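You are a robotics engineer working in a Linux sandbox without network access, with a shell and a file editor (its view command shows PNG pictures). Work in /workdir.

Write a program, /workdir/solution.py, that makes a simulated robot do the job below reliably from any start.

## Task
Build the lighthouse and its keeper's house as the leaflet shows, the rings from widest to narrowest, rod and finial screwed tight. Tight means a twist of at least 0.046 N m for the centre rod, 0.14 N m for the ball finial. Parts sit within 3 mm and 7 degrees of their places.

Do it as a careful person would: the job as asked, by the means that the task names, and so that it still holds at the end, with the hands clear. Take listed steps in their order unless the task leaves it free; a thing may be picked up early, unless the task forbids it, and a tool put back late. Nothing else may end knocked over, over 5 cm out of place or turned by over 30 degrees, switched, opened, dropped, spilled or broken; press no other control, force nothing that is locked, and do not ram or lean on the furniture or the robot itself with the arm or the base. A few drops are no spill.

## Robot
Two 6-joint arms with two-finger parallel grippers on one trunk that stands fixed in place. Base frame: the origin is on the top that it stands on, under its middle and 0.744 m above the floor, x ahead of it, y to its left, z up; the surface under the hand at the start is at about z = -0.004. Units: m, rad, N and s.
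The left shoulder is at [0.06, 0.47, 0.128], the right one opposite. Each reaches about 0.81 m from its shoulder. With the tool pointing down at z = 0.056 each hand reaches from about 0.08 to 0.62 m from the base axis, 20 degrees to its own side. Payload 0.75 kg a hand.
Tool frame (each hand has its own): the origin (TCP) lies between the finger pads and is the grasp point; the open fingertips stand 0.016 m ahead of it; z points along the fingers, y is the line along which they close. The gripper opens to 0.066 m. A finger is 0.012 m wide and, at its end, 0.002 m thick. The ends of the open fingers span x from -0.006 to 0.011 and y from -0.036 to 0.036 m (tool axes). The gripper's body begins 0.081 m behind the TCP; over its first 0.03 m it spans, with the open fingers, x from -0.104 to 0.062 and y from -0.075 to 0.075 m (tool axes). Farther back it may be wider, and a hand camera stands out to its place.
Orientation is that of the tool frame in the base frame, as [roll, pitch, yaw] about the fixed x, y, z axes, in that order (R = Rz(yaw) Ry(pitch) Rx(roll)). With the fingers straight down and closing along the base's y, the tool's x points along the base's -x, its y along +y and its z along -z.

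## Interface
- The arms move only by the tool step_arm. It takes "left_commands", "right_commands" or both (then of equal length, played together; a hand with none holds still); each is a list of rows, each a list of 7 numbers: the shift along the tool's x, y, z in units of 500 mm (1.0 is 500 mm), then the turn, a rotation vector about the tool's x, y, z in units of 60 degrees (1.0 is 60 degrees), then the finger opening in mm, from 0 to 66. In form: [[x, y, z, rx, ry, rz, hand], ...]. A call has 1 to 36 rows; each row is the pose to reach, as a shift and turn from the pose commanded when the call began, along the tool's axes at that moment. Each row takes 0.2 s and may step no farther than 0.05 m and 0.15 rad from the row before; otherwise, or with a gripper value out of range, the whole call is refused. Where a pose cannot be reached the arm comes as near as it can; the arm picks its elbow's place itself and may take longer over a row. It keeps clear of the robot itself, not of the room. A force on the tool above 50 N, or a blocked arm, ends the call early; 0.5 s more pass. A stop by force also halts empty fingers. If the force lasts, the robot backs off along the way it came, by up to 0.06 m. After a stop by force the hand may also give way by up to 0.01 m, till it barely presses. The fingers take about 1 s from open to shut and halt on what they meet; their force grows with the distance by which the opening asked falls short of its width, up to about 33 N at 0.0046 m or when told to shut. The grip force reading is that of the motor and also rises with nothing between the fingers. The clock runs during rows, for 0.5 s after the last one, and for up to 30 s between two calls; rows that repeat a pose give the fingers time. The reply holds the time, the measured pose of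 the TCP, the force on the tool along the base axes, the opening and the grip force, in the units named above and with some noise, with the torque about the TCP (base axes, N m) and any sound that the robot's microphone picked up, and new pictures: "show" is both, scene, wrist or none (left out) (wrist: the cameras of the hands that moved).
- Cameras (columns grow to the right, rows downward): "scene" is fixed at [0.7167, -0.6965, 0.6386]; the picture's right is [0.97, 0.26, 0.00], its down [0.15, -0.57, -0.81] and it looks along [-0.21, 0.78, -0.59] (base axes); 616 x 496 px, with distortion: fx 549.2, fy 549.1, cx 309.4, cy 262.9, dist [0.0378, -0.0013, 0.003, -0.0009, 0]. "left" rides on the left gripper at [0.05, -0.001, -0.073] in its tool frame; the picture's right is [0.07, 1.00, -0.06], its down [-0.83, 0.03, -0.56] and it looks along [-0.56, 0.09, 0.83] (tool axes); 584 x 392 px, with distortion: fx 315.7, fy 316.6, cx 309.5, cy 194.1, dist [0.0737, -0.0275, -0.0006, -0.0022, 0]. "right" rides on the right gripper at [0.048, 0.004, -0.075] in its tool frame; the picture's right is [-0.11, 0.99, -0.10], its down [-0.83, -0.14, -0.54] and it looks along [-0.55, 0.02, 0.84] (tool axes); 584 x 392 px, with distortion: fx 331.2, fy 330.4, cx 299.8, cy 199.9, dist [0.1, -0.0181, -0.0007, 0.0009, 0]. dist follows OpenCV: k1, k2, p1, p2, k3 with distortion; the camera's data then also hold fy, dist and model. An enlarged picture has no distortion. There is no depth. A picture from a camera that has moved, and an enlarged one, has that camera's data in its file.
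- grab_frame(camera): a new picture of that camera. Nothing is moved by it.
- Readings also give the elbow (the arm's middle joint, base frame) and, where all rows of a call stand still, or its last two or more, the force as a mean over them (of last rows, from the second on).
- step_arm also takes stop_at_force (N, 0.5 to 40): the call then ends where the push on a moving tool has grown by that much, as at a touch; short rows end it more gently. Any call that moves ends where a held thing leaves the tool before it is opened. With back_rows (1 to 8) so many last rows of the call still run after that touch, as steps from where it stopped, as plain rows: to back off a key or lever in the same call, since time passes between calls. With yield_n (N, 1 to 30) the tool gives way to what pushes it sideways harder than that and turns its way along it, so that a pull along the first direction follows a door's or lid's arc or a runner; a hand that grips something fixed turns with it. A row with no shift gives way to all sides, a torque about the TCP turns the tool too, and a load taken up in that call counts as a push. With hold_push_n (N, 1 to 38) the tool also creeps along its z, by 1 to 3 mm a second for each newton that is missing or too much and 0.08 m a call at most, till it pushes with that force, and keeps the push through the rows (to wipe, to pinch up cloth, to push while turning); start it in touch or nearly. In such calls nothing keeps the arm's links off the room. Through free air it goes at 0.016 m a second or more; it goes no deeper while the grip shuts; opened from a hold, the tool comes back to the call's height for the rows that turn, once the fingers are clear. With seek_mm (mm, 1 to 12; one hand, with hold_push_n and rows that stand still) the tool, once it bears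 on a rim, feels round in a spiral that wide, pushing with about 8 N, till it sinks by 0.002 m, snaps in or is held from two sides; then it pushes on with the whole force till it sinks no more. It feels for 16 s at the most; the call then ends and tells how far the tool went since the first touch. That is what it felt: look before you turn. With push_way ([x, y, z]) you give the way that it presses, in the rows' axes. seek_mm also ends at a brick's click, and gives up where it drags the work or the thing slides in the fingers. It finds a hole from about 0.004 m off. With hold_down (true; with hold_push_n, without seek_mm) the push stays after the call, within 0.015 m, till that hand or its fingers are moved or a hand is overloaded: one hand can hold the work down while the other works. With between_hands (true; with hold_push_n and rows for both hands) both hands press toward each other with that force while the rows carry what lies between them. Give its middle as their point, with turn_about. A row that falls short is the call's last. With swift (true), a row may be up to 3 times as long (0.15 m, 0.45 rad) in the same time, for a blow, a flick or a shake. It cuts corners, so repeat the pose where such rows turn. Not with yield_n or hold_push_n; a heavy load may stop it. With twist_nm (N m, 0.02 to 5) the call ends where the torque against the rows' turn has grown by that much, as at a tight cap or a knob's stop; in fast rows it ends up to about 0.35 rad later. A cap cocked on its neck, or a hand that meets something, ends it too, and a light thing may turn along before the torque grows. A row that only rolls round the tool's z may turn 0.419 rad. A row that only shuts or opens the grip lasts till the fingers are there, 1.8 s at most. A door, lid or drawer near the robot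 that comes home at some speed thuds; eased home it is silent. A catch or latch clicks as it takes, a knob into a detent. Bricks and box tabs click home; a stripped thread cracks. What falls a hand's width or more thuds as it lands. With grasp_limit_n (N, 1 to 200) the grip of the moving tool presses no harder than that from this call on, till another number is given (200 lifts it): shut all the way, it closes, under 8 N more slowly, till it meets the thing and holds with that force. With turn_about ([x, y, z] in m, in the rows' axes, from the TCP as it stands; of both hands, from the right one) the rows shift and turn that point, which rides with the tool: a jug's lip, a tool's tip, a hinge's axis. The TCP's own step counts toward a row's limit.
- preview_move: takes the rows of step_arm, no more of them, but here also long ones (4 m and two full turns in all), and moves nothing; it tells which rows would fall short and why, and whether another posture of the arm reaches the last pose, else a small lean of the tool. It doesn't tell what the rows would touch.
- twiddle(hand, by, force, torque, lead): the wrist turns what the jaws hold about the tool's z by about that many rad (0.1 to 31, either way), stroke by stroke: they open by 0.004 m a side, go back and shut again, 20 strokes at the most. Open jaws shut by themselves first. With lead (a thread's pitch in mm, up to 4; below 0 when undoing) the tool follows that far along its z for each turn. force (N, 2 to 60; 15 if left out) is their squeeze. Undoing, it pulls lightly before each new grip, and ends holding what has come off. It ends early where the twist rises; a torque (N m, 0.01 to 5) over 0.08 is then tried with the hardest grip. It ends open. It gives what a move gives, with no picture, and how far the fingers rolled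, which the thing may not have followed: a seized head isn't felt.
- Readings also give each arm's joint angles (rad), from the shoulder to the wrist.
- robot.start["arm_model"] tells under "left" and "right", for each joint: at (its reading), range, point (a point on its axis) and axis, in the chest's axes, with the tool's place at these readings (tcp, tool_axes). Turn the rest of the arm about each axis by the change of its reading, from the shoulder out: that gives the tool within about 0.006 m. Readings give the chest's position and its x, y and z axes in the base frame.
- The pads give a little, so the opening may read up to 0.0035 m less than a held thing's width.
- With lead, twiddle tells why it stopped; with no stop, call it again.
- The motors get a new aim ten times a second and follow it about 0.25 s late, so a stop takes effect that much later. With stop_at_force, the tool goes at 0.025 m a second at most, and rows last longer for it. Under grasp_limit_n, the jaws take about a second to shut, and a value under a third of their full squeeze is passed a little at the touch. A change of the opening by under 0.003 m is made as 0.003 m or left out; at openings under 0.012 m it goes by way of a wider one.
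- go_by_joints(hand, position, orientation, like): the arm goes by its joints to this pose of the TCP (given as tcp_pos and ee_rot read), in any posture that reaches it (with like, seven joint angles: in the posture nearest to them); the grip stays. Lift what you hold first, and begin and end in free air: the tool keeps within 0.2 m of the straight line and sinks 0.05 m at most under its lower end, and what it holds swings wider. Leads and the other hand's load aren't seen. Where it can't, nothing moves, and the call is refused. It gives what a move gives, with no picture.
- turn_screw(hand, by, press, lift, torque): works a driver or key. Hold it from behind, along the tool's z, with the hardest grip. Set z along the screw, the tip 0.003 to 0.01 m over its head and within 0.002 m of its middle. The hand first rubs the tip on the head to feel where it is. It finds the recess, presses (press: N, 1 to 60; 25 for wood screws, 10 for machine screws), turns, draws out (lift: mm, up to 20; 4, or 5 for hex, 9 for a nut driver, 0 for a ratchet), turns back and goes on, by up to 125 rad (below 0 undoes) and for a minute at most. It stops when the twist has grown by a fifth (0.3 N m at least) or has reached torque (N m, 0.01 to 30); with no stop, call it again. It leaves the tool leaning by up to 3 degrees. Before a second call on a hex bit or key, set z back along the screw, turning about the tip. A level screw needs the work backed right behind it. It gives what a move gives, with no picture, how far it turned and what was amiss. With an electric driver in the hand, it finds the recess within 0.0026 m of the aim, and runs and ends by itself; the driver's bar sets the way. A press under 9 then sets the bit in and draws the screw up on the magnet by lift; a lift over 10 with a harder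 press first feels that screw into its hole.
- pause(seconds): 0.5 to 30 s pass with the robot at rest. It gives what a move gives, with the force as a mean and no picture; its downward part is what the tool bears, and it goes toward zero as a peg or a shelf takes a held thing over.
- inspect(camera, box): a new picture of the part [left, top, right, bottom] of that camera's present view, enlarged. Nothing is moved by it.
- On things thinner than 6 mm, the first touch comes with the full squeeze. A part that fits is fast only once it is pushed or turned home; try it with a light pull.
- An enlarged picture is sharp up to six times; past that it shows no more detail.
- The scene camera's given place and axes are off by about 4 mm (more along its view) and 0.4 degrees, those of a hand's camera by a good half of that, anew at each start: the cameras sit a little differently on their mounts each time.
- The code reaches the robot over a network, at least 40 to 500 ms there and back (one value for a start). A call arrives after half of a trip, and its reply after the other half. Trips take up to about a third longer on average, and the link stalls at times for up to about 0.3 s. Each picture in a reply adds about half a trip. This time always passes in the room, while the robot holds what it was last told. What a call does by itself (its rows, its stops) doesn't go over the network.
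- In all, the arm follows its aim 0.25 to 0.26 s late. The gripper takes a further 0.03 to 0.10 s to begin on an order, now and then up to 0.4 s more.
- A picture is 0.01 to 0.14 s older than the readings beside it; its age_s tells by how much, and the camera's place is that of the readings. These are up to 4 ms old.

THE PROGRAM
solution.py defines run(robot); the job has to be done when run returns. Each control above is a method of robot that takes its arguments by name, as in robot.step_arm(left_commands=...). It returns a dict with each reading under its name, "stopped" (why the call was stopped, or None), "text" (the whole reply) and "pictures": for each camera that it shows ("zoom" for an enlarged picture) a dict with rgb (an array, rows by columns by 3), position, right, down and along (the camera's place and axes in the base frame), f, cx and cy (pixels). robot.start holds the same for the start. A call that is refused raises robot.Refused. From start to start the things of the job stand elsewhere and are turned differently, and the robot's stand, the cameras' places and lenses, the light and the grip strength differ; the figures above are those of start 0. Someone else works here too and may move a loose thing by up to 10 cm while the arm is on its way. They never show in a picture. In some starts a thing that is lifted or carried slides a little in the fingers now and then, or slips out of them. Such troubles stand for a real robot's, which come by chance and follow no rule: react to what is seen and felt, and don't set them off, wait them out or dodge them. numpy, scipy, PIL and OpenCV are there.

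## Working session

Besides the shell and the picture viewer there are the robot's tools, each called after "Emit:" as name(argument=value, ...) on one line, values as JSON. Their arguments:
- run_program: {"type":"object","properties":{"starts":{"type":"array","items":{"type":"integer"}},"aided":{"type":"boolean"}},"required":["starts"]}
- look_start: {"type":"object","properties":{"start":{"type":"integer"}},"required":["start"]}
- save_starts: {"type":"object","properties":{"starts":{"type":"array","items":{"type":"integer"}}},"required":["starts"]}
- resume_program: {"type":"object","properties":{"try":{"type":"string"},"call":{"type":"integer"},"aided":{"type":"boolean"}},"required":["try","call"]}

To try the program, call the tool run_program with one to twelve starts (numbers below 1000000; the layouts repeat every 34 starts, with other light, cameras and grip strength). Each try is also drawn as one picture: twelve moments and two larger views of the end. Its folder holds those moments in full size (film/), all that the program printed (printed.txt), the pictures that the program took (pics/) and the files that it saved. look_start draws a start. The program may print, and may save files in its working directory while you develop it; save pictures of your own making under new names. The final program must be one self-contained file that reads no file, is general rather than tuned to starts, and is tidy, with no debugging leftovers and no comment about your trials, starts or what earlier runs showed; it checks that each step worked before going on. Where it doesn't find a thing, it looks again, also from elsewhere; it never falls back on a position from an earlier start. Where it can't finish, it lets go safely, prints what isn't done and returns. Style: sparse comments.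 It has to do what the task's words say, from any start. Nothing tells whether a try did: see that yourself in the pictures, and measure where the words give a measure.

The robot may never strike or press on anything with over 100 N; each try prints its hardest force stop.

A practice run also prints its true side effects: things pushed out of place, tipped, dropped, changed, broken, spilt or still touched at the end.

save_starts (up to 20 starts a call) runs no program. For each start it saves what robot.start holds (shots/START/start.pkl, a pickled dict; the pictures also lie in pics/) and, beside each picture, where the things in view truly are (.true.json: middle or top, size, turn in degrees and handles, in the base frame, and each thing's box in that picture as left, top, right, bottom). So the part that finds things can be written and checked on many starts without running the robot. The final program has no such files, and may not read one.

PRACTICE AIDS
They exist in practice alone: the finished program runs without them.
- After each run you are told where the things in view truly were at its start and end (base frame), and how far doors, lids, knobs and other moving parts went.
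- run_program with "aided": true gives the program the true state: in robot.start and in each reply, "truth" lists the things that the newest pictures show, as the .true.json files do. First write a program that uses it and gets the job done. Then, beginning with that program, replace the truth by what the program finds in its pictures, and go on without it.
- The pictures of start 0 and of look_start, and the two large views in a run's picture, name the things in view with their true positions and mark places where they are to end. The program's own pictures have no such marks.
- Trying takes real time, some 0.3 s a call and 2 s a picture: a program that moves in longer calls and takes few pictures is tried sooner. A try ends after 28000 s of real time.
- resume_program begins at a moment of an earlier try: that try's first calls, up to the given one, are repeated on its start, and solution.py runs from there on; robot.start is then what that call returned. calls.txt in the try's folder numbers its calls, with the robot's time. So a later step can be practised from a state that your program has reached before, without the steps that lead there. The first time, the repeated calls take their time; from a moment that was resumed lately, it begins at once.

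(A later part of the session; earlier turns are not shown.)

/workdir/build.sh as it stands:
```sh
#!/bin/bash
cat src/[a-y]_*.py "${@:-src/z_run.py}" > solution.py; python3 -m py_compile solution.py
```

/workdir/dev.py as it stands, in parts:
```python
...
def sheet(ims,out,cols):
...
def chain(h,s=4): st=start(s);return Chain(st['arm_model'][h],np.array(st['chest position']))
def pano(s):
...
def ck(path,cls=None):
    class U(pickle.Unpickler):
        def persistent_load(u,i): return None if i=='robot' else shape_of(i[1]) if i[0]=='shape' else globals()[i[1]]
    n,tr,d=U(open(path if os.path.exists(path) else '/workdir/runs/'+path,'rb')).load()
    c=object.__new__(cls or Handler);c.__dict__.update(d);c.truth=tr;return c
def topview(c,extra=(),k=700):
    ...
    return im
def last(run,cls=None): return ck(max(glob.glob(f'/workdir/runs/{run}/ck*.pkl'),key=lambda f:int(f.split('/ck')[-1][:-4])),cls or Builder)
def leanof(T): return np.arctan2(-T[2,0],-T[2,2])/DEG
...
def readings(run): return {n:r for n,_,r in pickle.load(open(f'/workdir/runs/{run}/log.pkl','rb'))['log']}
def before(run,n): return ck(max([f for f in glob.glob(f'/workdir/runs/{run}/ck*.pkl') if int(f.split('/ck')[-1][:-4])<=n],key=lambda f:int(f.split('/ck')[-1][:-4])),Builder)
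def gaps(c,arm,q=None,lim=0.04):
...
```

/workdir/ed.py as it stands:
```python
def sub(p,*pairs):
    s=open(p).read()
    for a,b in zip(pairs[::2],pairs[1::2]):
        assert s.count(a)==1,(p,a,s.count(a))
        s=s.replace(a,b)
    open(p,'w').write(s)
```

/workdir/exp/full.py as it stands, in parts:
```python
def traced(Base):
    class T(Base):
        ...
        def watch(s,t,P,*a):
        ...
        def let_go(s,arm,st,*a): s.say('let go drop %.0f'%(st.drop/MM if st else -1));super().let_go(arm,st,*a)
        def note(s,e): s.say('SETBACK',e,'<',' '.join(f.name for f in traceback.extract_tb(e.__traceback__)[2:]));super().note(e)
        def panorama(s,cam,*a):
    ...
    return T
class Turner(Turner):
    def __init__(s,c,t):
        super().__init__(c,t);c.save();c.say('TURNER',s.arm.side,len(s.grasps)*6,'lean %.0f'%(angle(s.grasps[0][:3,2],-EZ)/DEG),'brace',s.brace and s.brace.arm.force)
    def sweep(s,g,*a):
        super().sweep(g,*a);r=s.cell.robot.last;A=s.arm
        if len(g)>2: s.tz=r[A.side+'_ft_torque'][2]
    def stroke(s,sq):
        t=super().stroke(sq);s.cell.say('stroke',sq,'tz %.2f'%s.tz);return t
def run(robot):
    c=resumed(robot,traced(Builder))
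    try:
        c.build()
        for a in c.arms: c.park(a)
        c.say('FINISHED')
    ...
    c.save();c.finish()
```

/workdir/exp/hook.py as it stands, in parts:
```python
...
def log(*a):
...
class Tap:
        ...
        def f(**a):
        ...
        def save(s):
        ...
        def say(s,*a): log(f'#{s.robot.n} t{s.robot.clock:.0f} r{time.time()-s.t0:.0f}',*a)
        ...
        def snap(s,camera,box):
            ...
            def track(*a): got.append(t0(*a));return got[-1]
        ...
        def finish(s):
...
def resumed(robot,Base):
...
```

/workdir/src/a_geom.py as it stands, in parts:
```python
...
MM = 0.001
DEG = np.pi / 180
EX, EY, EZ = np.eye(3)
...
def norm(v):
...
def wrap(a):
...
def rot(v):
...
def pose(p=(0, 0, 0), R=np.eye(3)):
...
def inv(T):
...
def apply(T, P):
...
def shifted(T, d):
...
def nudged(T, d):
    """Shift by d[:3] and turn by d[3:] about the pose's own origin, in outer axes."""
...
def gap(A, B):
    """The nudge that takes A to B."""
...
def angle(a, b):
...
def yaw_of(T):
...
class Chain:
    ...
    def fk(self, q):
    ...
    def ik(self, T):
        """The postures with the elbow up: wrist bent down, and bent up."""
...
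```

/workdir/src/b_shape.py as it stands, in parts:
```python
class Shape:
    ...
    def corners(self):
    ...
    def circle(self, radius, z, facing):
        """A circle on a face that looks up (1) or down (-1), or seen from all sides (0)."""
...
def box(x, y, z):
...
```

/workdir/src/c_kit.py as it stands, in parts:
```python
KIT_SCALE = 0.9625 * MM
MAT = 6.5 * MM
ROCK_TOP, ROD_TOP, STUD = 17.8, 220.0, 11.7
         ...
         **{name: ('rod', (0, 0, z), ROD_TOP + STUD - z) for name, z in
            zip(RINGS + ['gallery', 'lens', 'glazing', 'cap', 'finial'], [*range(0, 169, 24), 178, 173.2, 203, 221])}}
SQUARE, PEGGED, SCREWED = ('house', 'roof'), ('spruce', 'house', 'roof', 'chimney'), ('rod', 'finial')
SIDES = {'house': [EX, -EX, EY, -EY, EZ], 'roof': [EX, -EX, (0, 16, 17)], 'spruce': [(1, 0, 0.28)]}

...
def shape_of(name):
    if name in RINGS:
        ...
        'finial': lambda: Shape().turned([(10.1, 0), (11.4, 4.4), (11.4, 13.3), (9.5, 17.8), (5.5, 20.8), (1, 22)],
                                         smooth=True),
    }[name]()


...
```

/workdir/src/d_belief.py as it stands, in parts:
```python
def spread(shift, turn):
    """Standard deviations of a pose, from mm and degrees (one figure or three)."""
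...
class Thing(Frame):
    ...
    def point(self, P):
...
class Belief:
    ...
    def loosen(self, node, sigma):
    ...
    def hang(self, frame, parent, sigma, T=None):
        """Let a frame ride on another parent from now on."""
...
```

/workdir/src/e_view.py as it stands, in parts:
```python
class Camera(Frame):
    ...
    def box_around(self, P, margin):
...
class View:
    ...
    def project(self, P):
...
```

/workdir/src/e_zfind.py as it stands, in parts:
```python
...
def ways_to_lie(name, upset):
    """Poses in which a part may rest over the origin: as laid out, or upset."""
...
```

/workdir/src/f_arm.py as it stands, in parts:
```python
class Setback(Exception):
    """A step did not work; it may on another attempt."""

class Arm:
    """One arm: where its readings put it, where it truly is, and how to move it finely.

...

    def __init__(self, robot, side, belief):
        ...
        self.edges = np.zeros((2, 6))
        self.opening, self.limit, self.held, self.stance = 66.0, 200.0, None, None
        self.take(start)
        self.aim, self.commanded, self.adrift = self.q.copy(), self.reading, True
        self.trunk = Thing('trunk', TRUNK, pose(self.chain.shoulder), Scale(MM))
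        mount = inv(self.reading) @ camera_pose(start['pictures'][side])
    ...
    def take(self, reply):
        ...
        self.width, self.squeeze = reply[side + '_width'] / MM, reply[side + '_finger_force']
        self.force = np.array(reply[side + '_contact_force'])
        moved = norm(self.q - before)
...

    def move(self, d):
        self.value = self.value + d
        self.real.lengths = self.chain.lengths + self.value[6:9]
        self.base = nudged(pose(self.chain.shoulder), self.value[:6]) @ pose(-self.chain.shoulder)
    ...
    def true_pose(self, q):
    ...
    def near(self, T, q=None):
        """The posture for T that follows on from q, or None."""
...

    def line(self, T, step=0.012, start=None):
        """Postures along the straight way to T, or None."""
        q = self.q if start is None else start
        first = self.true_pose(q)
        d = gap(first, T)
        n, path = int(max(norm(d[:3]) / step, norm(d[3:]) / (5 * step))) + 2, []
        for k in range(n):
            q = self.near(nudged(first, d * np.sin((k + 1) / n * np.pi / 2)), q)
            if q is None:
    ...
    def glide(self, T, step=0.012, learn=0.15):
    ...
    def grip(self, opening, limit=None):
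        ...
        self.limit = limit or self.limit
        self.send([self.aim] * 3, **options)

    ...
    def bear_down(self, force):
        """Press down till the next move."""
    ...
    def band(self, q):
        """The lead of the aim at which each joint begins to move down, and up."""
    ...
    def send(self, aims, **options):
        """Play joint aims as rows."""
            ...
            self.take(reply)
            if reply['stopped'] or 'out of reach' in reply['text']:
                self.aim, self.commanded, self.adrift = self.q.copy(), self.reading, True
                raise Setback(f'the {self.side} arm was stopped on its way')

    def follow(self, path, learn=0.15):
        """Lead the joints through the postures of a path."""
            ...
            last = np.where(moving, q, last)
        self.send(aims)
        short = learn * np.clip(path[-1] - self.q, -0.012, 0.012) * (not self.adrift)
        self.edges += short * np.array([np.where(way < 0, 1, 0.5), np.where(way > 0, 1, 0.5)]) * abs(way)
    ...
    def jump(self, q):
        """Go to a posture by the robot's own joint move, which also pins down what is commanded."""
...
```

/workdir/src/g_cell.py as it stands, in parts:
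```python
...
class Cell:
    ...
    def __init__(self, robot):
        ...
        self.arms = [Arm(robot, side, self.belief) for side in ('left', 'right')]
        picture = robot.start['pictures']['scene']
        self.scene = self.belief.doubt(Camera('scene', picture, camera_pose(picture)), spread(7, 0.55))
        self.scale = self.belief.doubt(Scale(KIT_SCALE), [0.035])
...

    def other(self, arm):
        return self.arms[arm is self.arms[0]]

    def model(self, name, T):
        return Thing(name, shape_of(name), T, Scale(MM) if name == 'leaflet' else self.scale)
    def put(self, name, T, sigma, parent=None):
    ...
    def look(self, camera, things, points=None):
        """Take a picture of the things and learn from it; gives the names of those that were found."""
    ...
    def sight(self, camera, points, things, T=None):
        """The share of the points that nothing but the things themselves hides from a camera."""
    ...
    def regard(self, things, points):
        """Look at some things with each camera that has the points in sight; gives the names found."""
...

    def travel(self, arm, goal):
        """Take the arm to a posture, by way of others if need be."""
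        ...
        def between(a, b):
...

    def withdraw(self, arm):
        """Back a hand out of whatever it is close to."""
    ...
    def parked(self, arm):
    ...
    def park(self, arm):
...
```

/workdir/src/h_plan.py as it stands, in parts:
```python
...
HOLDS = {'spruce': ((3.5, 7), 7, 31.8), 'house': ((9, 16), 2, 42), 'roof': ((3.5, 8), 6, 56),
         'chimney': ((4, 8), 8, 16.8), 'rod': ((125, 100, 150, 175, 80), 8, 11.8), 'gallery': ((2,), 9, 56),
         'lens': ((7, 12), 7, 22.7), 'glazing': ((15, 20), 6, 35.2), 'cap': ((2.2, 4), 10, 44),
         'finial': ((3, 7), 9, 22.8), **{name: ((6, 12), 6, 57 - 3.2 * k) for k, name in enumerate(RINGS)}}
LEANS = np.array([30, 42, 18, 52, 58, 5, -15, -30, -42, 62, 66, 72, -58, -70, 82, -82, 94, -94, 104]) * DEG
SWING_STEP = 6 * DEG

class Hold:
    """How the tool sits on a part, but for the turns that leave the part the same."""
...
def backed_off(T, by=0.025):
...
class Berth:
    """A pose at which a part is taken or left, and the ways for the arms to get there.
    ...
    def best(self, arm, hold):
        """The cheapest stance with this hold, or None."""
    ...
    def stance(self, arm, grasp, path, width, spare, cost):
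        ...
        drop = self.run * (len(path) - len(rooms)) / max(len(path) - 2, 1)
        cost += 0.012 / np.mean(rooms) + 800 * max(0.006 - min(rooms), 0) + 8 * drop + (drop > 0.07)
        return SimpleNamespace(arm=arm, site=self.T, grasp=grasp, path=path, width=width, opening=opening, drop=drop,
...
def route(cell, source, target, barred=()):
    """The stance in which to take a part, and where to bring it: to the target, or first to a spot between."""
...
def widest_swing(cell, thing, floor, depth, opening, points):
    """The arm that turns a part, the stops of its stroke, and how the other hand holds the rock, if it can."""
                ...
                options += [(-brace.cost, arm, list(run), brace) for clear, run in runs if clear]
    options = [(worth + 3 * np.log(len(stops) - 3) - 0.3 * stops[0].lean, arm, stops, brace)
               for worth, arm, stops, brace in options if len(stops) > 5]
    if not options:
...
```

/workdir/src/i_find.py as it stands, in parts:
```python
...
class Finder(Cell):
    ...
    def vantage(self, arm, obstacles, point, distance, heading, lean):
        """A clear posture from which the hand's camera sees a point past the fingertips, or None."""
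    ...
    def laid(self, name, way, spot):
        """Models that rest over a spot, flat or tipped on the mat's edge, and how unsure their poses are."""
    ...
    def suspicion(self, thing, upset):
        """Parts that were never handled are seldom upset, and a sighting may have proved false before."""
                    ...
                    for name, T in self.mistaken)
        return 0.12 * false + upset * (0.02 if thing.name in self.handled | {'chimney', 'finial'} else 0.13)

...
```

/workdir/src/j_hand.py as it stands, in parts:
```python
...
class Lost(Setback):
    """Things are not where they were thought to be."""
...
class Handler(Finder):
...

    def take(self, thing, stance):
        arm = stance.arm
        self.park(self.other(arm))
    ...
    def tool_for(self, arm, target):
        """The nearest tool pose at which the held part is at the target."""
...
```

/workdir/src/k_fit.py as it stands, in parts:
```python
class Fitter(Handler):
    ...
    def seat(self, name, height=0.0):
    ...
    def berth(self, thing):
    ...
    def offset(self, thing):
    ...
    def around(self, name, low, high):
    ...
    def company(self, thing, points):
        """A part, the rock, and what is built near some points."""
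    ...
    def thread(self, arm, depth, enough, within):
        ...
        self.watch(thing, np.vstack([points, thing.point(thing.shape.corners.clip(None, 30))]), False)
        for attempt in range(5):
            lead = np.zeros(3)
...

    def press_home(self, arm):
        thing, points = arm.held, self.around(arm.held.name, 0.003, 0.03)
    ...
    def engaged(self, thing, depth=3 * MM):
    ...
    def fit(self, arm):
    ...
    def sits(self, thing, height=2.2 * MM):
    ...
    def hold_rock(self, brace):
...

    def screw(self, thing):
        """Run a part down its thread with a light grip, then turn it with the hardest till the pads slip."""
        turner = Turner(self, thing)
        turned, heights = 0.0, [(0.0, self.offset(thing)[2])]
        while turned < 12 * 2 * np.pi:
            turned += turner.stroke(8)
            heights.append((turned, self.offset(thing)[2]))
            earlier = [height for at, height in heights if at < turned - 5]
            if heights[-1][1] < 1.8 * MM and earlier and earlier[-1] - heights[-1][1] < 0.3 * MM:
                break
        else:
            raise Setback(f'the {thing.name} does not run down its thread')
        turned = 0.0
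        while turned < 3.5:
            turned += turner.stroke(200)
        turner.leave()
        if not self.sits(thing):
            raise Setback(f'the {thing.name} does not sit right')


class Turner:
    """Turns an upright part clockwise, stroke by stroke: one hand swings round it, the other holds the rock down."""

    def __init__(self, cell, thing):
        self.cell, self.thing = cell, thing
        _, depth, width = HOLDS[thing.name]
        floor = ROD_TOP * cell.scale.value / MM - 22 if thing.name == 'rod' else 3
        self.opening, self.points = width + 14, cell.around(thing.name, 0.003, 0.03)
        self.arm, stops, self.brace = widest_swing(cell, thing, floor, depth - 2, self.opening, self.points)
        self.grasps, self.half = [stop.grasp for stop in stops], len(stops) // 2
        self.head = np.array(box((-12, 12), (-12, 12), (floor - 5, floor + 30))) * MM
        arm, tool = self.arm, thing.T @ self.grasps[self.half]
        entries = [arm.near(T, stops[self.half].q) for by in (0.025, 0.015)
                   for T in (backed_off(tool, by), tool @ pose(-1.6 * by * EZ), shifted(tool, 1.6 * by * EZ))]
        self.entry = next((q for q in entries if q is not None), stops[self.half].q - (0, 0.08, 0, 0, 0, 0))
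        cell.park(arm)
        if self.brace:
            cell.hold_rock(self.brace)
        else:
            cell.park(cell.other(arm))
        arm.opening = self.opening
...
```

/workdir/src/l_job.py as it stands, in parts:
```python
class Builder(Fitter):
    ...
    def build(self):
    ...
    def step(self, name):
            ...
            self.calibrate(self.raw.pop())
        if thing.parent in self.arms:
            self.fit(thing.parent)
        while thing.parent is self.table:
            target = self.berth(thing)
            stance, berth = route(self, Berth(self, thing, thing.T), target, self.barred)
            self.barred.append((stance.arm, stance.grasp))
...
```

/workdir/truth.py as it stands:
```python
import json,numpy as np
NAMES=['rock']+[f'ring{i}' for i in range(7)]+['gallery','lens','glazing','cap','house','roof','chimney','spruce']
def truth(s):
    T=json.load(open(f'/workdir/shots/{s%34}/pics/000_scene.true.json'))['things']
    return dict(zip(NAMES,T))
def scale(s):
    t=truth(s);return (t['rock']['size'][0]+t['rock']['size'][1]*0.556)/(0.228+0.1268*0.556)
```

```bash
cd /workdir; cp -r src old/src_ctx6; cat > /tmp/e.py <<'E'
from ed import sub
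s=open('src/g_cell.py').read()
a=s.index("    def travel(self, arm, goal):");b=s.index("    def withdraw(self, arm):")
s=s[:a]+'''    def clear_way(self, arm, goal):
        """Postures by way of which the arm gets to another one, clear of all things."""
        obstacles = self.obstacles(arm)

        def room(q):
            return obstacles.room(arm, q, max(arm.width, arm.opening), arm.held)

        start, ends = arm.q, (min(room(arm.q), 0.03), min(room(goal), 0.03))

        def clear(a, b, margin=0.028):
            return all(room(q) > min(margin, ends[0] - 0.002 + 1.4 * margin * norm(q - start),
                                     ends[1] - 0.002 + 1.4 * margin * norm(q - goal))
                       for q in self.random.permutation(arm.between(a, b)))

        def raised(q, by):
            return q - np.array([0, by, 0, 0, -0.6 * by * np.sign(q[4]), 0])

        for by, at in [(0, [])] + list(itertools.product((0.12, 0.25, 0.45), ([start], [goal], [start, goal]))):
            way = [start] + [raised(q, by) for q in at] + [goal]
            if all(arm.room(q) > -0.03 for q in way[1:-1]) and all(map(clear, way, way[1:])):
                return way
        trees = [[start]], [[goal]]
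        for attempt in range(900):
            side, margin = attempt % 2, np.interp(attempt, (150, 700), (0.028, 0.016))
            way = trees[side][self.random.integers(len(trees[side]))]
            q = raised(way[-1], self.random.uniform(0, 0.3)) + self.random.normal(0, self.random.uniform(0, 0.25), 6)
            if arm.room(q) > -0.03 and clear(way[-1], q, margin):
                trees[side].append(way + [q])
                rest = trees[1 - side][-1]
                if clear(q, rest[-1], margin):
                    way = (way + [q] + rest[::-1])[::1 - 2 * side]
                    for k in range(len(way) - 2, 0, -1):
                        if clear(way[k - 1], way[k + 1], margin):
                            del way[k]
                    return way
        raise Setback(f'no clear way for the {arm.side} arm')

    def travel(self, arm, goal):
        way = self.clear_way(arm, goal)
        path = np.vstack([arm.q, *map(arm.between, way, way[1:])])
        n = int(len(path) * 0.75) + 3
        at = (1 - np.cos(np.arange(1, n + 1) / n * np.pi)) / 2 * (len(path) - 1)
        arm.follow([*np.column_stack([np.interp(at, np.arange(len(path)), joint) for joint in path.T]), goal])
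        if arm.adrift or norm(gap(arm.reading, arm.chain.fk(goal)) / spread(8, 3)) > 1:
            arm.jump(goal + arm.band(goal).mean(0))

'''+s[b:]
open('src/g_cell.py','w').write(s)
sub('src/f_arm.py',"    def line(self, T, step=0.012, start=None):\n",'''    def between(self, a, b):
        """Postures from one to another, all joints turning evenly."""
        tips = [self.chain.fk(q)[:3, 3] for q in (a, (a + b) / 2, b)]
        n = int(max(abs(b - a).max() / 0.07, (norm(tips[1] - tips[0]) + norm(tips[2] - tips[1])) / 0.02)) + 2
        return np.linspace(a, b, n + 1)[1:]

    def line(self, T, step=0.012):
''',"""        q = self.q if start is None else start
        first = self.true_pose(q)
        d = gap(first, T)
""","""        q, d = self.q, gap(self.T, T)
""","nudged(first, d * np.sin","nudged(self.T, d * np.sin")
E
./py /tmp/e.py; grep -n "start=" src/*.py; cat > /tmp/a.py <<'E'
from dev import *
def at(run,n,k):
    c=ck(f'{run}/ck{k}.pkl',Builder);R=readings(run);r=R[max(j for j in R if j<=n)]
    return c,r
def go(c,a,g):
    for k in range(3):
        t=time.time()
        try: w=c.clear_way(a,g);print(len(w),'%.1fs'%(time.time()-t),[(a.true_pose(q)[:3,3]/MM).round().tolist() for q in w])
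        except Setback as e: print(e,time.time()-t)
c,r=at('027_start115',137,139)
a=c.arms[0];go(c,a,c.parked(a))
c,r=at('027_start117',777,776)
t=c.things['lens'];st,_=route(c,Berth(c,t,t.T),c.berth(t))
for a in c.arms: a.take(r)
st.arm.opening=st.opening;print(gaps(c,st.arm,st.path[-1]));go(c,st.arm,st.path[-1])
c,r=at('027_start119',458,449)
for a in c.arms: a.take(r)
a=c.arms[0];t=c.things['ring 2'];c.belief.hang(t,a,spread(1,1));a.held=t;a.opening=0;a.take(readings('027_start119')[459])
st=c.berth(t).best(a,Hold(t.name,inv(t.value),a.width+1));print(a.q,st.path[-1],gaps(c,a));go(c,a,st.path[-1])
E
./py /tmp/a.py
```

```text
3 0.2s [[412.0, 41.0, 106.0], [404.0, 70.0, 115.0], [280.0, 520.0, 320.0]]
3 0.3s [[412.0, 41.0, 106.0], [278.0, 567.0, 422.0], [280.0, 520.0, 320.0]]
3 0.2s [[412.0, 41.0, 106.0], [208.0, 557.0, 269.0], [280.0, 520.0, 320.0]]
['left fingers-rock 37', 'left fingers-rod 39', 'left fingers-rests 31', 'left fingers-ring 5 31', 'left fingers-lens 28', 'left fingers-ring 7 30', 'left fingers-ring 4 37', 'left fingers-ring 6 28', 'left fingers-gallery 34', 'left palm-ring 5 25', 'left palm-ring 3 32', 'left palm-ring 7 28', 'left palm-ring 4 26', 'left palm-ring 6 27', 'left palm-gallery 30']
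3 0.2s [[291.0, 199.0, 333.0], [595.0, 183.0, 129.0], [555.0, 76.0, 68.0]]
4 0.5s [[291.0, 199.0, 333.0], [240.0, 380.0, 402.0], [563.0, 118.0, 153.0], [555.0, 76.0, 68.0]]
4 0.3s [[291.0, 199.0, 333.0], [279.0, 333.0, 228.0], [597.0, 155.0, 81.0], [555.0, 76.0, 68.0]]
[ 0.7   0.03  2.29 -0.17  1.31  2.66] [ 0.58  0.32  0.97  0.43  1.48 -0.81] ['left palm-glazing 38']
4 0.2s [[234.0, 368.0, 47.0], [315.0, 327.0, 150.0], [409.0, 120.0, 341.0], [432.0, 125.0, 303.0]]
4 0.9s [[234.0, 368.0, 47.0], [283.0, 307.0, 184.0], [177.0, 120.0, 373.0], [432.0, 125.0, 303.0]]
3 0.5s [[234.0, 368.0, 47.0], [348.0, 343.0, 227.0], [432.0, 125.0, 303.0]]
```

```bash
cd /workdir; grep -E '^   (7[1-5][0-9])[slr] finial' runs/027_start115/log.txt | cut -c1-110; grep -E '^   (86[5-9]|87[0-9])[slr] finial' runs/027_start114/log.txt | cut -c1-110;  python3 mont.py v/a.png 4 0.6 $(ls runs/027_start115/L07{2,3,4}*.jpg | grep -E '0721|0736|074[0-9]' | head -8) $(ls runs/027_start114/L08{6,7}*.jpg | grep -E '086[6-9]|087[0-4]' | head -4)
```

```text
   721l finial   NO sh0.00 n84 su0 d[-0.   0.  -0.1  0.   0.   0. ] 
   736l finial   NO sh0.44 n98 su2 d[ 1.8  1.7 -0.8  0.2 -0.2 -2.5] 
   751l finial   sh0.50 n91 su5 d[-4.  -3.1 -3.8 -0.7  1.1  2.8] 
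   753l finial   sh0.50 n125 su3 d[-0.7 -0.4 -1.1 -0.6  0.8  0.4] 
   755l finial   sh0.59 n134 su2 d[-0.4 -0.1 -0.3  0.1  0.  -0.1] 
   758l finial   sh0.55 n100 su1 d[ 0.3  0.1 -0.9 -0.8  0.9 -0.6] 
   867l finial   sh0.99 n93 su1 d[ 0.1  2.5 -1.4  0.5 -0.6  0. ] 
   869l finial   sh1.00 n142 su1 d[ 0.1  0.1 -0.1  0.4 -0.8 -0.2] 
   871l finial   sh1.00 n148 su1 d[ 0.3  0.2  0.5  0.  -0.1  0.1] 
   874l finial   sh0.90 n117 su0 d[ 0.3  0.4 -0.3  0.6 -0.5  0. ] 
   876l finial   sh1.00 n123 su0 d[ 0.1 -0.2 -0.2 -0.7 -0.6 -0. ] 
   878s finial   sh1.00 n16 su1 d[-1.7 -0.1  1.1  0.3  0.4 -0.1] 
   879r finial   sh0.88 n28 su1 d[0.1 0.4 0.5 0.9 0.8 0. ] 
```

View /workdir/v/a.png

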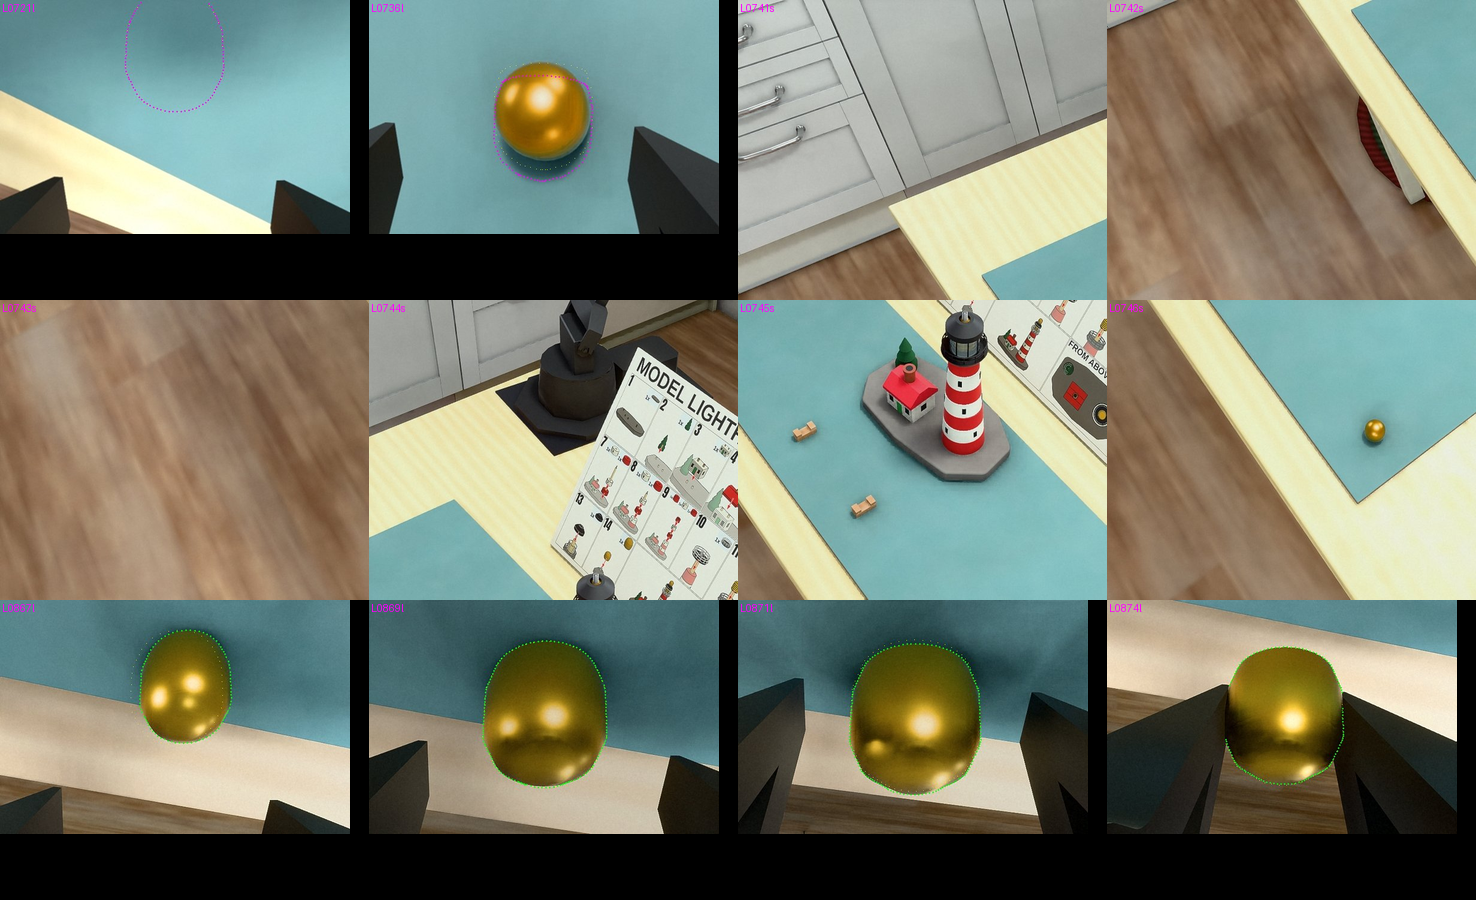

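```bash
cd /workdir; cat > /tmp/a.py <<'E'
from dev import *
ims=[]
for run in sorted(glob.glob('runs/02[67]_*')):
    run=run[5:];s=run.split('start')[1]
    ks=sorted(int(f.split('/ck')[-1][:-4]) for f in glob.glob(f'runs/{run}/ck*.pkl'))
    c=ck(f'{run}/ck{ks[1]}.pkl',Builder);v,_=pano(s);v.T=c.scene.T
    row=[]
    for n in('finial','chimney'):
        if n not in c.things: row.append(np.zeros((140,140,3),np.uint8));continue
        t=c.things[n];u=v.project(t.point([0,0,11])).astype(int)
        im=cv2.resize(cv2.getRectSubPix(v.rgb,(80,80),(float(u[0]),float(u[1]))),(140,140),interpolation=cv2.INTER_CUBIC)
        cv2.putText(im,f'{s} {angle(t.T[:3,2],EZ)/DEG:.0f}',(2,12),0,.45,(0,0,255));row.append(im)
    ims.append(np.vstack(row))
sheet(ims,'v/a.png',10)
E
./py /tmp/a.py
```

```text
(no output)
```

View /workdir/v/a.png

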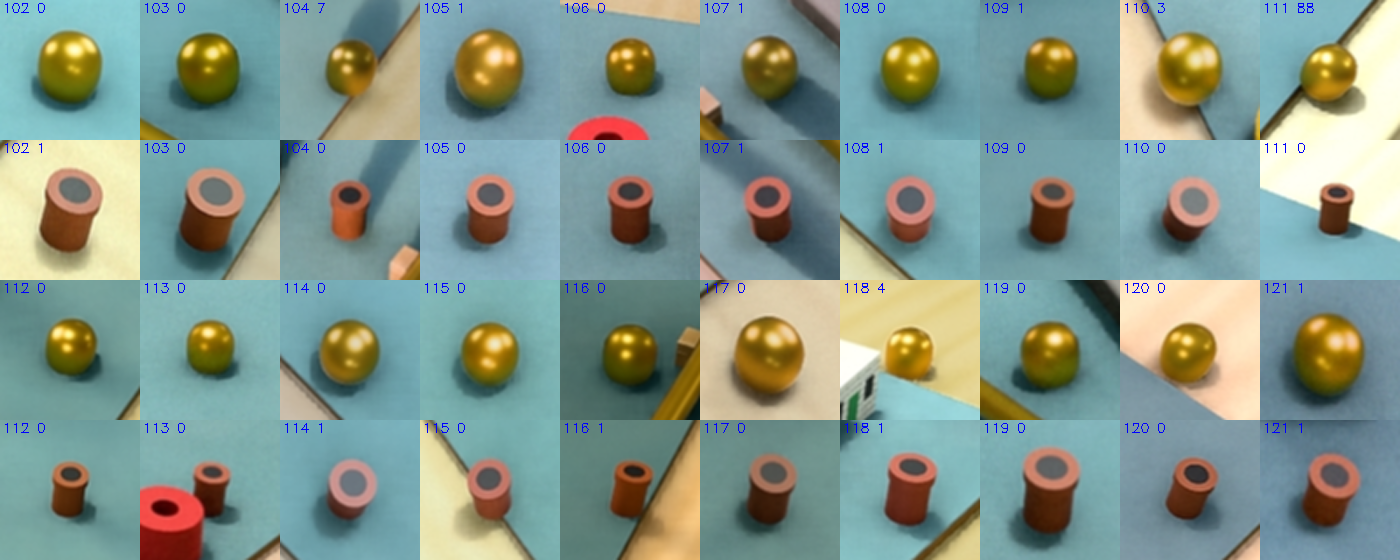

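```bash
cd /workdir; for s in 114 118; do grep -v '^   [0-9]' runs/027_start$s/log.txt | sed -n '/STEP chimney/,/DONE chimney/p' | sed 's/rock \[.*\] [-0-9.]* \[/[/' | cut -c1-100 | head -44; done
```

```text
#163 t241 r285 STEP chimney
#163 t241 r286 pick left lean 30 cost 0.7
#171 t262 r300 width 13.7/16.1 sq 20 [ 0.9  0.  -1.1 -0.1  0.1  0.2]
    178 thread [13.9 -2.9 57.6] tilt 0.6 [-14.8  12.   -4.3]
    181 thread [ 0.3 -0.6  9.5] tilt 0.5 [-1.2  2.4  4. ]
    184 thread [-1.5 -0.2  6.5] tilt 0.5 [ 4.1 -1.1  9. ]
    188 thread [ 0.5 -1.1 11.7] tilt 1.5 [-16.8  13.8  -3. ]
    191 thread [ 0.3 -0.3 12.1] tilt 0.6 [ 19.6 -15.7  -0.1]
    194 thread [-1.  -0.8  6.3] tilt 0.3 [ 4.9 -4.1 10.3]
    198 thread [-0.1  0.1 10.1] tilt 0.3 [11.7 -7.8 -4.2]
    201 thread [-1.9  0.3  6.5] tilt 1.3 [ 6.9 -6.5 11.3]
    205 thread [-0.6 -0.9 11.7] tilt 1.0 [ 19.4 -15.   -0.9]
    208 thread [-0.1 -0.9 10.5] tilt 0.2 [ 18.  -14.5  -0.8]
    211 thread [ 0.1 -1.  10.7] tilt 0.3 [ 18.6 -14.4  -1.2]
    215 thread [ 0.3  0.9 10.6] tilt 0.1 [ 17.4 -14.6  -1.6]
    218 thread [-0.7 -0.6 12.8] tilt 0.4 [-1.3  0.3 -7.5]
    222 thread [-0.8 -0.6  6.2] tilt 0.6 [-3.4  0.8  6.8]
    227 thread [ 0.3 -0.6 10.8] tilt 0.1 [-15.1  13.4  -2.4]
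    231 thread [-0.7  0.4  5.8] tilt 0.7 [-8.3  8.   5.5]
#232 t322 r390 SETBACK the chimney does not go on < step fit thread
#240 t337 r408 let go drop 0
#247 t348 r416 STEP chimney
#247 t348 r417 pick left lean 18 cost 0.6
#255 t366 r430 width 13.7/16.1 sq 25 [ 0.4  0.  -0.6  0.   0.2  0.1]
    262 thread [ 7.5  2.5 61.4] tilt 0.3 [-18.   18.7  -6.7]
    265 thread [0.8 1.3 9.5] tilt 0.2 [ 4.  -4.3  5.6]
    268 thread [ 0.3  0.6 10.5] tilt 0.4 [-18.   16.6  -3.7]
    271 thread [-0.7 -0.5  5.8] tilt 1.1 [ 5.4 -6.4 11.3]
    275 thread [-0.1 -1.3 11.7] tilt 0.8 [ 20.6 -19.    1.9]
    278 thread [-0.8  0.8 11.4] tilt 0.1 [ 19.  -20.    1.4]
    281 thread [-0.2 -1.1 11.3] tilt 0.1 [ 14.3 -14.9  -0.2]
    284 thread [-0.5  0.2 10. ] tilt 0.2 [ 19.7 -17.8   0.9]
    287 thread [-0.5 -0.1  5.1] tilt 6.2 [ 7.1 -6.4  9.8]
    292 press_home [ 0.8  0.1 -0.3] tilt 0.2 [ 2.  -2.1 -4. ]
    296 press_home [ 0.8 -0.1 -0.3] tilt 0.2 [ 4.3 -4.4 -4.2]
#296 t407 r506 let go drop 0
    301 sits [ 0.7  0.1 -0.2] tilt 0.1 rock [454.7  75.2] 115.2 
#301 t412 r512 DONE chimney [ 0.  0. -0.] rock [454.7  75.2] 115.2
#195 t246 r315 STEP chimney
#195 t246 r318 pick left lean 52 cost 1.8
#207 t272 r335 width 13.8/16.0 sq 22 [-0.1  0.   0.3 -0.   0.  -0. ]
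    215 thread [16.2 10.1 52.1] tilt 1.0 [ 7.8 -8.5 -4.7]
    219 thread [ 0.4 -0.5 10.9] tilt 0.1 [-13.8  14.5   2.3]
    223 thread [ 0.3 -0.3  2.2] tilt 0.2 [ 3.1 -2.5  5.2]
    228 press_home [-0.7 -0.1 -0.2] tilt 0.1 [ 7.6 -5.6  6.8]
    232 press_home [-0.6 -0.  -0.2] tilt 0.2 [ 6.4 -4.1  5.2]
#232 t301 r384 let go drop 0
    237 sits [-0.5 -0.  -0.2] tilt 0.1 rock [472.  -40.2] 74.6 
#237 t306 r391 DONE chimney [0. 0. 0.] rock [472.  -40.2] 74.6
```

```bash
cd /workdir; cat > /tmp/e.py <<'E'
from ed import sub
sub('src/c_kit.py',"203, 221]","203, 220]","""                                         smooth=True),
    }""","""                                         smooth=True).circle(10.1, 0, -1).circle(3, 0, -1),
    }""","MAT = 6.5 * MM","MAT, PITCH = 6.5 * MM, 1.0 * MM")
sub('src/g_cell.py',"""            if arm.room(q) > -0.03 and clear(way[-1], q, margin):""",
"""            ahead = (abs(arm.true_pose(q)[:3, 3] - (0.42, 0, 0.25)) < (0.3, 0.62, 0.3)).all()
            if ahead and arm.room(q) > -0.03 and clear(way[-1], q, margin):""",
"""        picture = robot.start['pictures']['scene']
""","""        self.arms[0].other, self.arms[1].other = self.arms[::-1]
        picture = robot.start['pictures']['scene']
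""","""    def other(self, arm):
        return self.arms[arm is self.arms[0]]

""","")
sub('src/f_arm.py',"""        self.opening, self.limit, self.held, self.stance = 66.0, 200.0, None, None
""","""        self.opening, self.limit = 66.0, 200.0
        self.held = self.stance = self.other = None
""","""        self.aim, self.commanded, self.adrift = self.q.copy(), self.reading, True
        self.trunk""","""        self.halt()
        self.trunk""","""    def move(self, d):
        self.value = self.value + d
""","""    def halt(self):
        self.aim, self.commanded, self.adrift = self.q.copy(), self.reading, True

    def move(self, d):
        self.value = self.value + d
""","""            if reply['stopped'] or 'out of reach' in reply['text']:
                self.aim, self.commanded, self.adrift = self.q.copy(), self.reading, True
                raise Setback(f'the {self.side} arm was stopped on its way')
""","""            self.other.take(reply)
            if reply['stopped']:
                self.other.halt()
            if reply['stopped'] or 'out of reach' in reply['text']:
                self.halt()
                raise Stopped(reply['stopped'] or f'the {self.side} arm fell short')
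""","def follow(self, path, learn=0.15):","def follow(self, path, learn=0.15, **options):","        self.send(aims)\n","        self.send(aims, **options)\n",
"""class Arm:
""","""class Stopped(Setback):
    \"\"\"The robot ended a move early.\"\"\"


class Arm:
""","self.force = np.array(reply[side + '_contact_force'])","self.force, self.torque = np.array(reply[side + '_contact_force']), np.array(reply[side + '_ft_torque'])",
"self.send([self.aim] * 3, **options)","self.send([self.aim] * 2, **options)")
sub('src/h_plan.py',"SWING_STEP = 6 * DEG","SWING_STEP = 7.5 * DEG","8 * drop + (drop > 0.07)","8 * drop + 70 * max(drop - 0.055, 0)",
"3 * np.log(len(stops) - 3)","3 * np.log(len(stops) - 2.5)","if len(stops) > 5]","if len(stops) > 4]")
s=open('src/k_fit.py').read()
a=s.index("        for attempt in range(5):");b=s.index("    def press_home")
s=s[:a]+'''        bias = np.zeros(3)
        for attempt in range(5):
            self.line_up(arm, bias + (run + 3 * MM) * EZ, points, within, attempt > 0)
            for _ in range(2):
                arm.glide(self.tool_for(arm, self.seat(name, max(run - depth, 0)) @ pose(bias)), 0.003, learn=0)
                self.watch(thing, points)
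                if self.engaged(thing, enough):
                    return
                bias = (0.5 * bias - self.offset(thing) * (0.6, 0.6, 0)).clip(-1.2 * MM, 1.2 * MM)
                if norm(self.offset(thing)[:2]) > 3 * MM:
                    break
            arm.glide(shifted(arm.T, 0.006 * EZ), 0.004, learn=0)
        raise Setback(f'the {name} does not go on')

    def line_up(self, arm, offset, points, within, touched):
        thing, lead = arm.held, np.zeros(3)
        for k in range(5):
            goal = self.tool_for(arm, self.seat(thing.name) @ pose(offset))
            arm.glide(shifted(goal, lead), 0.006)
            lead += 0.35 * (k > 0) * (goal - arm.T)[:3, 3].clip(-2 * MM, 2 * MM)
            self.watch(thing, points, touched or self.offset(thing)[2] < offset[2] - 1.5 * MM)
            if norm((self.offset(thing) - offset)[:2]) < within:
                return

'''+s[b:]
a=s.index("    def screw(self, thing):")
s=s[:a]+'''    def screw(self, thing):
        """Run a part down its thread in wide, light strokes; then turn it in short, hard ones till it is tight."""
        height, turner, stalls = self.offset(thing)[2], Turner(self, thing), 0
        while turner.run < height - 0.8 * MM and not turner.stroke(len(turner.grasps), 10, 0.05):
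            pass
        while stalls < 3 and turner.run < max(height, 0) + 2.5 * MM:
            stalls = stalls + 1 if turner.stroke(5, 200, TWIST[thing.name]) else 0
        turner.leave()
        if not self.sits(thing):
            raise Setback(f'the {thing.name} does not sit right')


TWIST = {'rod': 0.07, 'finial': 0.18}


class Turner:
    """Turns an upright part clockwise, stroke by stroke: one hand swings round it, the other holds the rock down."""

    def __init__(self, cell, thing):
        self.cell, self.thing, self.run = cell, thing, 0.0
        _, depth, width = HOLDS[thing.name]
        floor = ROD_TOP * cell.scale.value / MM - 22 if thing.name == 'rod' else 4
        self.opening, self.foot = width + 14, cell.around(thing.name, 0.003, 0.03)
        self.head = np.array(box((-12, 12), (-12, 12), (floor - 20, floor + 30))) * MM
        self.arm, stops, self.brace = widest_swing(cell, thing, floor, depth - 2, self.opening, self.foot)
        arm, self.grasps = self.arm, [stop.grasp for stop in stops]
        edge = min(6, (len(stops) - 1) // 2)
        self.at = self.home = min(range(edge, len(stops) - edge), key=lambda k: abs(stops[k].q[5]))
        tool, q = thing.T @ self.grasps[self.home], stops[self.home].q
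        entries = [arm.near(T, q) for by in (0.025, 0.015)
                   for T in (backed_off(tool, by), tool @ pose(-1.6 * by * EZ), shifted(tool, 1.6 * by * EZ))]
        self.entry = next((entry for entry in entries if entry is not None), q - (0, 0.08, 0, 0, 0, 0))
        cell.park(arm)
        if self.brace:
            cell.hold_rock(self.brace)
        else:
            cell.park(arm.other)
        arm.opening = self.opening
        cell.travel(arm, self.entry)
        cell.watch(thing, self.foot)
        self.peer()
        arm.glide(thing.T @ self.grasps[self.home], 0.006)
        self.peer()

    def peer(self):
        cell, thing, points = self.cell, self.thing, apply(self.thing.T, self.head)
        cell.belief.loosen(thing.root, spread((0.7, 0.7, 0), 0))
        if not cell.look(self.arm.camera, cell.company(thing, points), points):
            cell.watch(thing, self.foot)

    def sweep(self, to, sink=0.0, **options):
        """Swing towards a stop, as far as there is room."""
        arm, path, first, way = self.arm, [self.arm.q], self.at, 1 if to >= self.at else -1
        obstacles = self.cell.obstacles(arm, [self.thing])
        for k in range(first, int(np.clip(to, 0, len(self.grasps) - 1)) + way, way):
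            q = arm.near(shifted(self.thing.T @ self.grasps[k], -sink * EZ), path[-1])
            if k != first and (k - self.home) * way > 0:
                if q is None or arm.room(q) < 0.08 or obstacles.room(arm, q, self.opening, fingers=0.02) < 0.01:
                    break
            if q is not None:
                path.append(q)
                self.at = k
        if len(path) < 2:
            raise Setback(f'the {self.thing.name} has moved out of reach')
        arm.follow(path[1:] + path[-1:], learn=0, **options)

    def stroke(self, stops, squeeze, twist):
        """Turn the part over so many stops each side of the middle; tells whether the twist ended the stroke."""
        arm, thing, stalled = self.arm, self.thing, False
        self.sweep(self.home - stops - 1)
        self.peer()
        self.sweep(self.at + 1)
        arm.grip(0.0, squeeze)
        if arm.empty:
            raise Lost(thing.name)
        first = self.at
        try:
            self.sweep(self.home + stops, 1.2 * MM * (squeeze < 30), twist_nm=twist)
        except Stopped as stop:
            if 'left the tool' in str(stop):
                raise
            self.at = min(range(first, self.at + 1), key=lambda k: norm(gap(thing.T @ self.grasps[k], arm.T)[3:]))
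            stalled = True
        arm.grip(self.opening)
        if stalled and self.brace:
            self.brace.arm.bear_down(12)
        run = max(self.at - first, 1) * SWING_STEP / (2 * np.pi) * PITCH
        self.run += run
        thing.value = shifted(thing.value, -np.clip(self.cell.offset(thing)[2], 0, run) * EZ)
        self.peer()
        return stalled

    def leave(self):
        self.sweep(self.home)
        self.arm.follow(list(np.linspace(self.arm.q, self.entry, 6)[1:]))
        if self.brace:
            self.brace.arm.glide(self.brace.arm.true_pose(self.brace.path[-1]), 0.006, learn=0)
'''
open('src/k_fit.py','w').write(s)
sub('src/j_hand.py',"    def take(self, thing, stance):\n",'''    def examine(self, thing):
        """Tell on which face a loose part lies, from close views on several sides."""
        middle = thing.point((thing.shape.corners.min(0) + thing.shape.corners.max(0)) / 2)
        points = middle + np.array(box(*[(-1, 1)] * 3)) * (np.ptp(thing.shape.corners, axis=0).max() / 2 + 8) * MM
        arm = min(self.arms, key=lambda arm: abs(norm(middle - arm.chain.shoulder) - 0.42))
        self.park(arm.other)
        views = []
        for side in (55, -55, 0):
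            obstacles = self.obstacles(arm)
            options = (self.vantage(arm, obstacles, middle, distance, (side + more) * DEG, lean * DEG) for
                       distance, more, lean in itertools.product((0.17, 0.25), (0, 25, -25), (65, 0, 50, -15, 25)))
            q = next((q for q in options if q is not None
                      and self.sight(arm.camera, middle[None], [thing], arm.true_pose(q) @ arm.camera.value)), None)
            if q is not None:
                arm.opening = 66.0
                self.travel(arm, q)
                views.append((arm.camera, self.snap(arm.camera, arm.camera.box_around(points, 4))))
        views.append((self.scene, self.snap(self.scene, self.scene.box_around(points, 4))))
        guesses = [[0.0, *rest] for upset in (False, True) for way in ways_to_lie(thing.name, upset)
                   for rest in self.laid(thing.name, way, middle[:2] - self.table.T[:2, 3])]
        for camera, view in views[::-1]:
            screens = list(self.things.values())
            for guess in guesses:
                S = np.diag(np.r_[guess[2] + spread((0, 0, 3), 2), 0.01] ** 2)
                guess[0] += track(view, guess[1], S, screens).merit - self.suspicion(guess[1], guess[1].T[2, 2] < 0.7)
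            guesses = sorted(guesses, key=lambda guess: -guess[0])[:max(len(guesses) // 2, 16)]
        _, best, sigma = guesses[0]
        if best.T[2, 2] < 0.7 or thing.T[2, 2] < 0.9:
            self.put(thing.name, best.T, sigma + spread(0, 2))
        if not self.regard([thing], thing.point(thing.shape.corners)):
            raise Lost(thing.name)

    def take(self, thing, stance):
''')
sub('src/l_job.py',"""        if thing.parent in self.arms:
            self.fit(thing.parent)
""","""        if thing.parent in self.arms:
            self.fit(thing.parent)
        if thing.parent is self.table and name != 'rod' and (name in SMALL or self.barred or thing.T[2, 2] < 0.7):
            self.examine(thing)
""")
sub('src/i_find.py',"self.handled | {'chimney', 'finial'}","(*self.handled, *SMALL)")
sub('src/c_kit.py',"SIDES = {","SMALL = ('chimney', 'finial')\nSIDES = {")
import glob,re
for f in glob.glob('src/*.py')+['dev.py','t10.py']:
    s=open(f).read();t=re.sub(r'(self|cell|c)\.other\((\w+)\)',r'\2.other',s)
    if t!=s: open(f,'w').write(t)
sub('dev.py',"c.__dict__.update(d);c.truth=tr;","c.__dict__.update(d);c.truth=tr;c.arms[0].other,c.arms[1].other=c.arms[::-1];")
E
./py /tmp/e.py; grep -n "\.other(" src/*.py; ./build.sh exp/hook.py exp/full.py; python3 lint.py | head -20
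```

```text
attr? min 661
attr? max 661
unused: ['persistent_id', 'persistent_load']
long: [805, 1508, 1518, 1933, 2158, 2160, 2164, 2172, 2183, 2185, 2201, 2206]
```

```bash
cd /workdir; cat > /tmp/e.py <<'E'
from ed import sub
sub('src/j_hand.py',"for side in (55, -55, 0):","for side, leans in ((55, (30, 15, 0)), (-55, (30, 15, 0)), (0, (-15, 0, 15, 30))):",
"(0, 25, -25), (65, 0, 50, -15, 25)))","(0, 25, -25), leans))","middle[:2] - self.table.T[:2, 3])","middle[:2])")
s=open('exp/full.py').read()
a=s.index("class Turner(Turner)");b=s.index("def run(robot)")
s=s[:a]+'''class Turner(Turner):
    def __init__(s,c,t):
        h=c.offset(t)[2]/MM;super().__init__(c,t);c.save();c.say('TURNER h %.1f'%h,s.arm.side,len(s.grasps)*7.5,'home',s.home,'lean %.0f'%(angle(s.grasps[0][:3,2],-EZ)/DEG),'brace',s.brace and s.brace.arm.force)
    def sweep(s,*a,**k):
        f=s.at
        try: super().sweep(*a,**k)
        finally:
            if k: s.tz=s.arm.torque[2];s.f=f;s.w=s.arm.width;s.sq=s.arm.squeeze
            else: s.t0=s.arm.torque[2]
    def stroke(s,*a):
        t=super().stroke(*a);r=s.thing.root
        s.cell.say('stroke',*a[1:],f'{s.f}-{s.at}','STALL' if t else '','tz %.2f/%.2f run %.2f w%.1f sq%.0f'%(s.tz,s.t0,s.run/MM,s.w,s.sq),s.cell.offset(s.thing)/MM,'rock',r.T[:2,3]/MM,'%.1f'%(yaw_of(r.T)/DEG));return t
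'''+s[b:]
s=s.replace("        def note(s,e)","        def examine(s,t):\n            a=angle(t.T[:3,2],EZ)/DEG;super().examine(t);s.say('examined',t.name,'tilt %.0f -> %.0f'%(a,angle(t.T[:3,2],EZ)/DEG))\n        def note(s,e)")
open('exp/full.py','w').write(s)
E
./py /tmp/e.py; cat > exp/e20.py <<'E'
class X(Builder):
    def screw(s,thing):
        height,t,n=s.offset(thing)[2],Turner(s,thing),0
        for k in range(22):
            if t.run<height-0.8*MM: n+=t.stroke(len(t.grasps),10,0.05 if n<2 else 0.1 if n<4 else 1)
        n=0
        while n<2 and t.run<height+1.3*MM: n=n+1 if t.stroke(5,200,TWIST[thing.name]) else 0
        for tw in (0.03,0.12) if thing.name=='rod' else (0.03,0.1,0.25): t.stroke(5,200,tw)
        t.leave();s.say('sits',s.sits(thing))
def run(robot):
    c=resumed(robot,traced(X));c.todo=['rod','finial']
    try:
        c.build()
        for a in c.arms: c.park(a)
        c.say('FINISHED')
    except Exception: log(traceback.format_exc())
    c.save();c.finish()
E
./build.sh exp/hook.py exp/full.py exp/e20.py; cat > /tmp/a.py <<'E'
from dev import *
# dry run of new code paths against a stub robot
c=before('027_start114',900);R=readings('027_start114')
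class Stub:
    Refused=KeyError
    def step_arm(s,**k):
        r=dict(R[min(R)],stopped=None,text='')
        for a in c.arms:
            q=a.q;w=a.width
            if a.side+'_commands' in k:
                row=k[a.side+'_commands'][-1];T=a.commanded@pose(np.array(row[:3])*.5,rot(np.array(row[3:6])*60*DEG))
                q=min(a.chain.ik(T),key=lambda p:norm(wrap(p-a.q)));q=q-a.band(q).mean(0);w=max(row[6],21)
            T=a.chain.fk(q);r.update({a.side+'_tcp_pos':T[:3,3],a.side+'_ee_rot':Rotation.from_matrix(T[:3,:3]).as_euler('xyz'),a.side+'_joint angles':np.insert(q,2,0),a.side+'_width':w*MM,a.side+'_finger_force':10})
        return r
    def go_by_joints(s,**k): return s.step_arm()
    def inspect(s,camera,box): return dict(pictures=dict(zoom=dict(rgb=np.zeros((392,584,3)),f=600,cx=300,cy=200)))
c.robot=Stub();t=c.things['finial'];t0=time.time()
try: c.examine(t)
except Lost as e: print(e,time.time()-t0)
c.look=lambda cam,things,P=None:{t.name for t in things}
c.belief.hang(t,c.things['rod'],spread(1,1),c.seat('finial',0.003));t0=time.time()
c.screw(t);print(time.time()-t0,c.offset(t))
E
./py /tmp/a.py
```

```text
Traceback (most recent call last):
  File "/tmp/a.py", line 18, in <module>
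    try: c.examine(t)
         ~~~~~~~~~^^^
  File "/workdir/src/j_hand.py", line 56, in examine
    self.park(arm.other)
    ~~~~~~~~~^^^^^^^^^^^
  File "/workdir/src/g_cell.py", line 170, in park
    self.travel(arm, self.parked(arm))
    ~~~~~~~~~~~^^^^^^^^^^^^^^^^^^^^^^^
  File "/workdir/src/g_cell.py", line 153, in travel
    arm.follow([*np.column_stack([np.interp(at, np.arange(len(path)), joint) for joint in path.T]), goal])
    ~~~~~~~~~~^^^^^^^^^^^^^^^^^^^^^^^^^^^^^^^^^^^^^^^^^^^^^^^^^^^^^^^^^^^^^^^^^^^^^^^^^^^^^^^^^^^^^^^^^^^^
  File "/workdir/src/f_arm.py", line 201, in follow
    self.send(aims, **options)
    ~~~~~~~~~^^^^^^^^^^^^^^^^^
  File "/workdir/src/f_arm.py", line 177, in send
    reply = self.robot.step_arm(**{self.side + '_commands': rows}, **options)
            ^^^^^^^^^^^^^^^^^^^
AttributeError: 'NoneType' object has no attribute 'step_arm'
```

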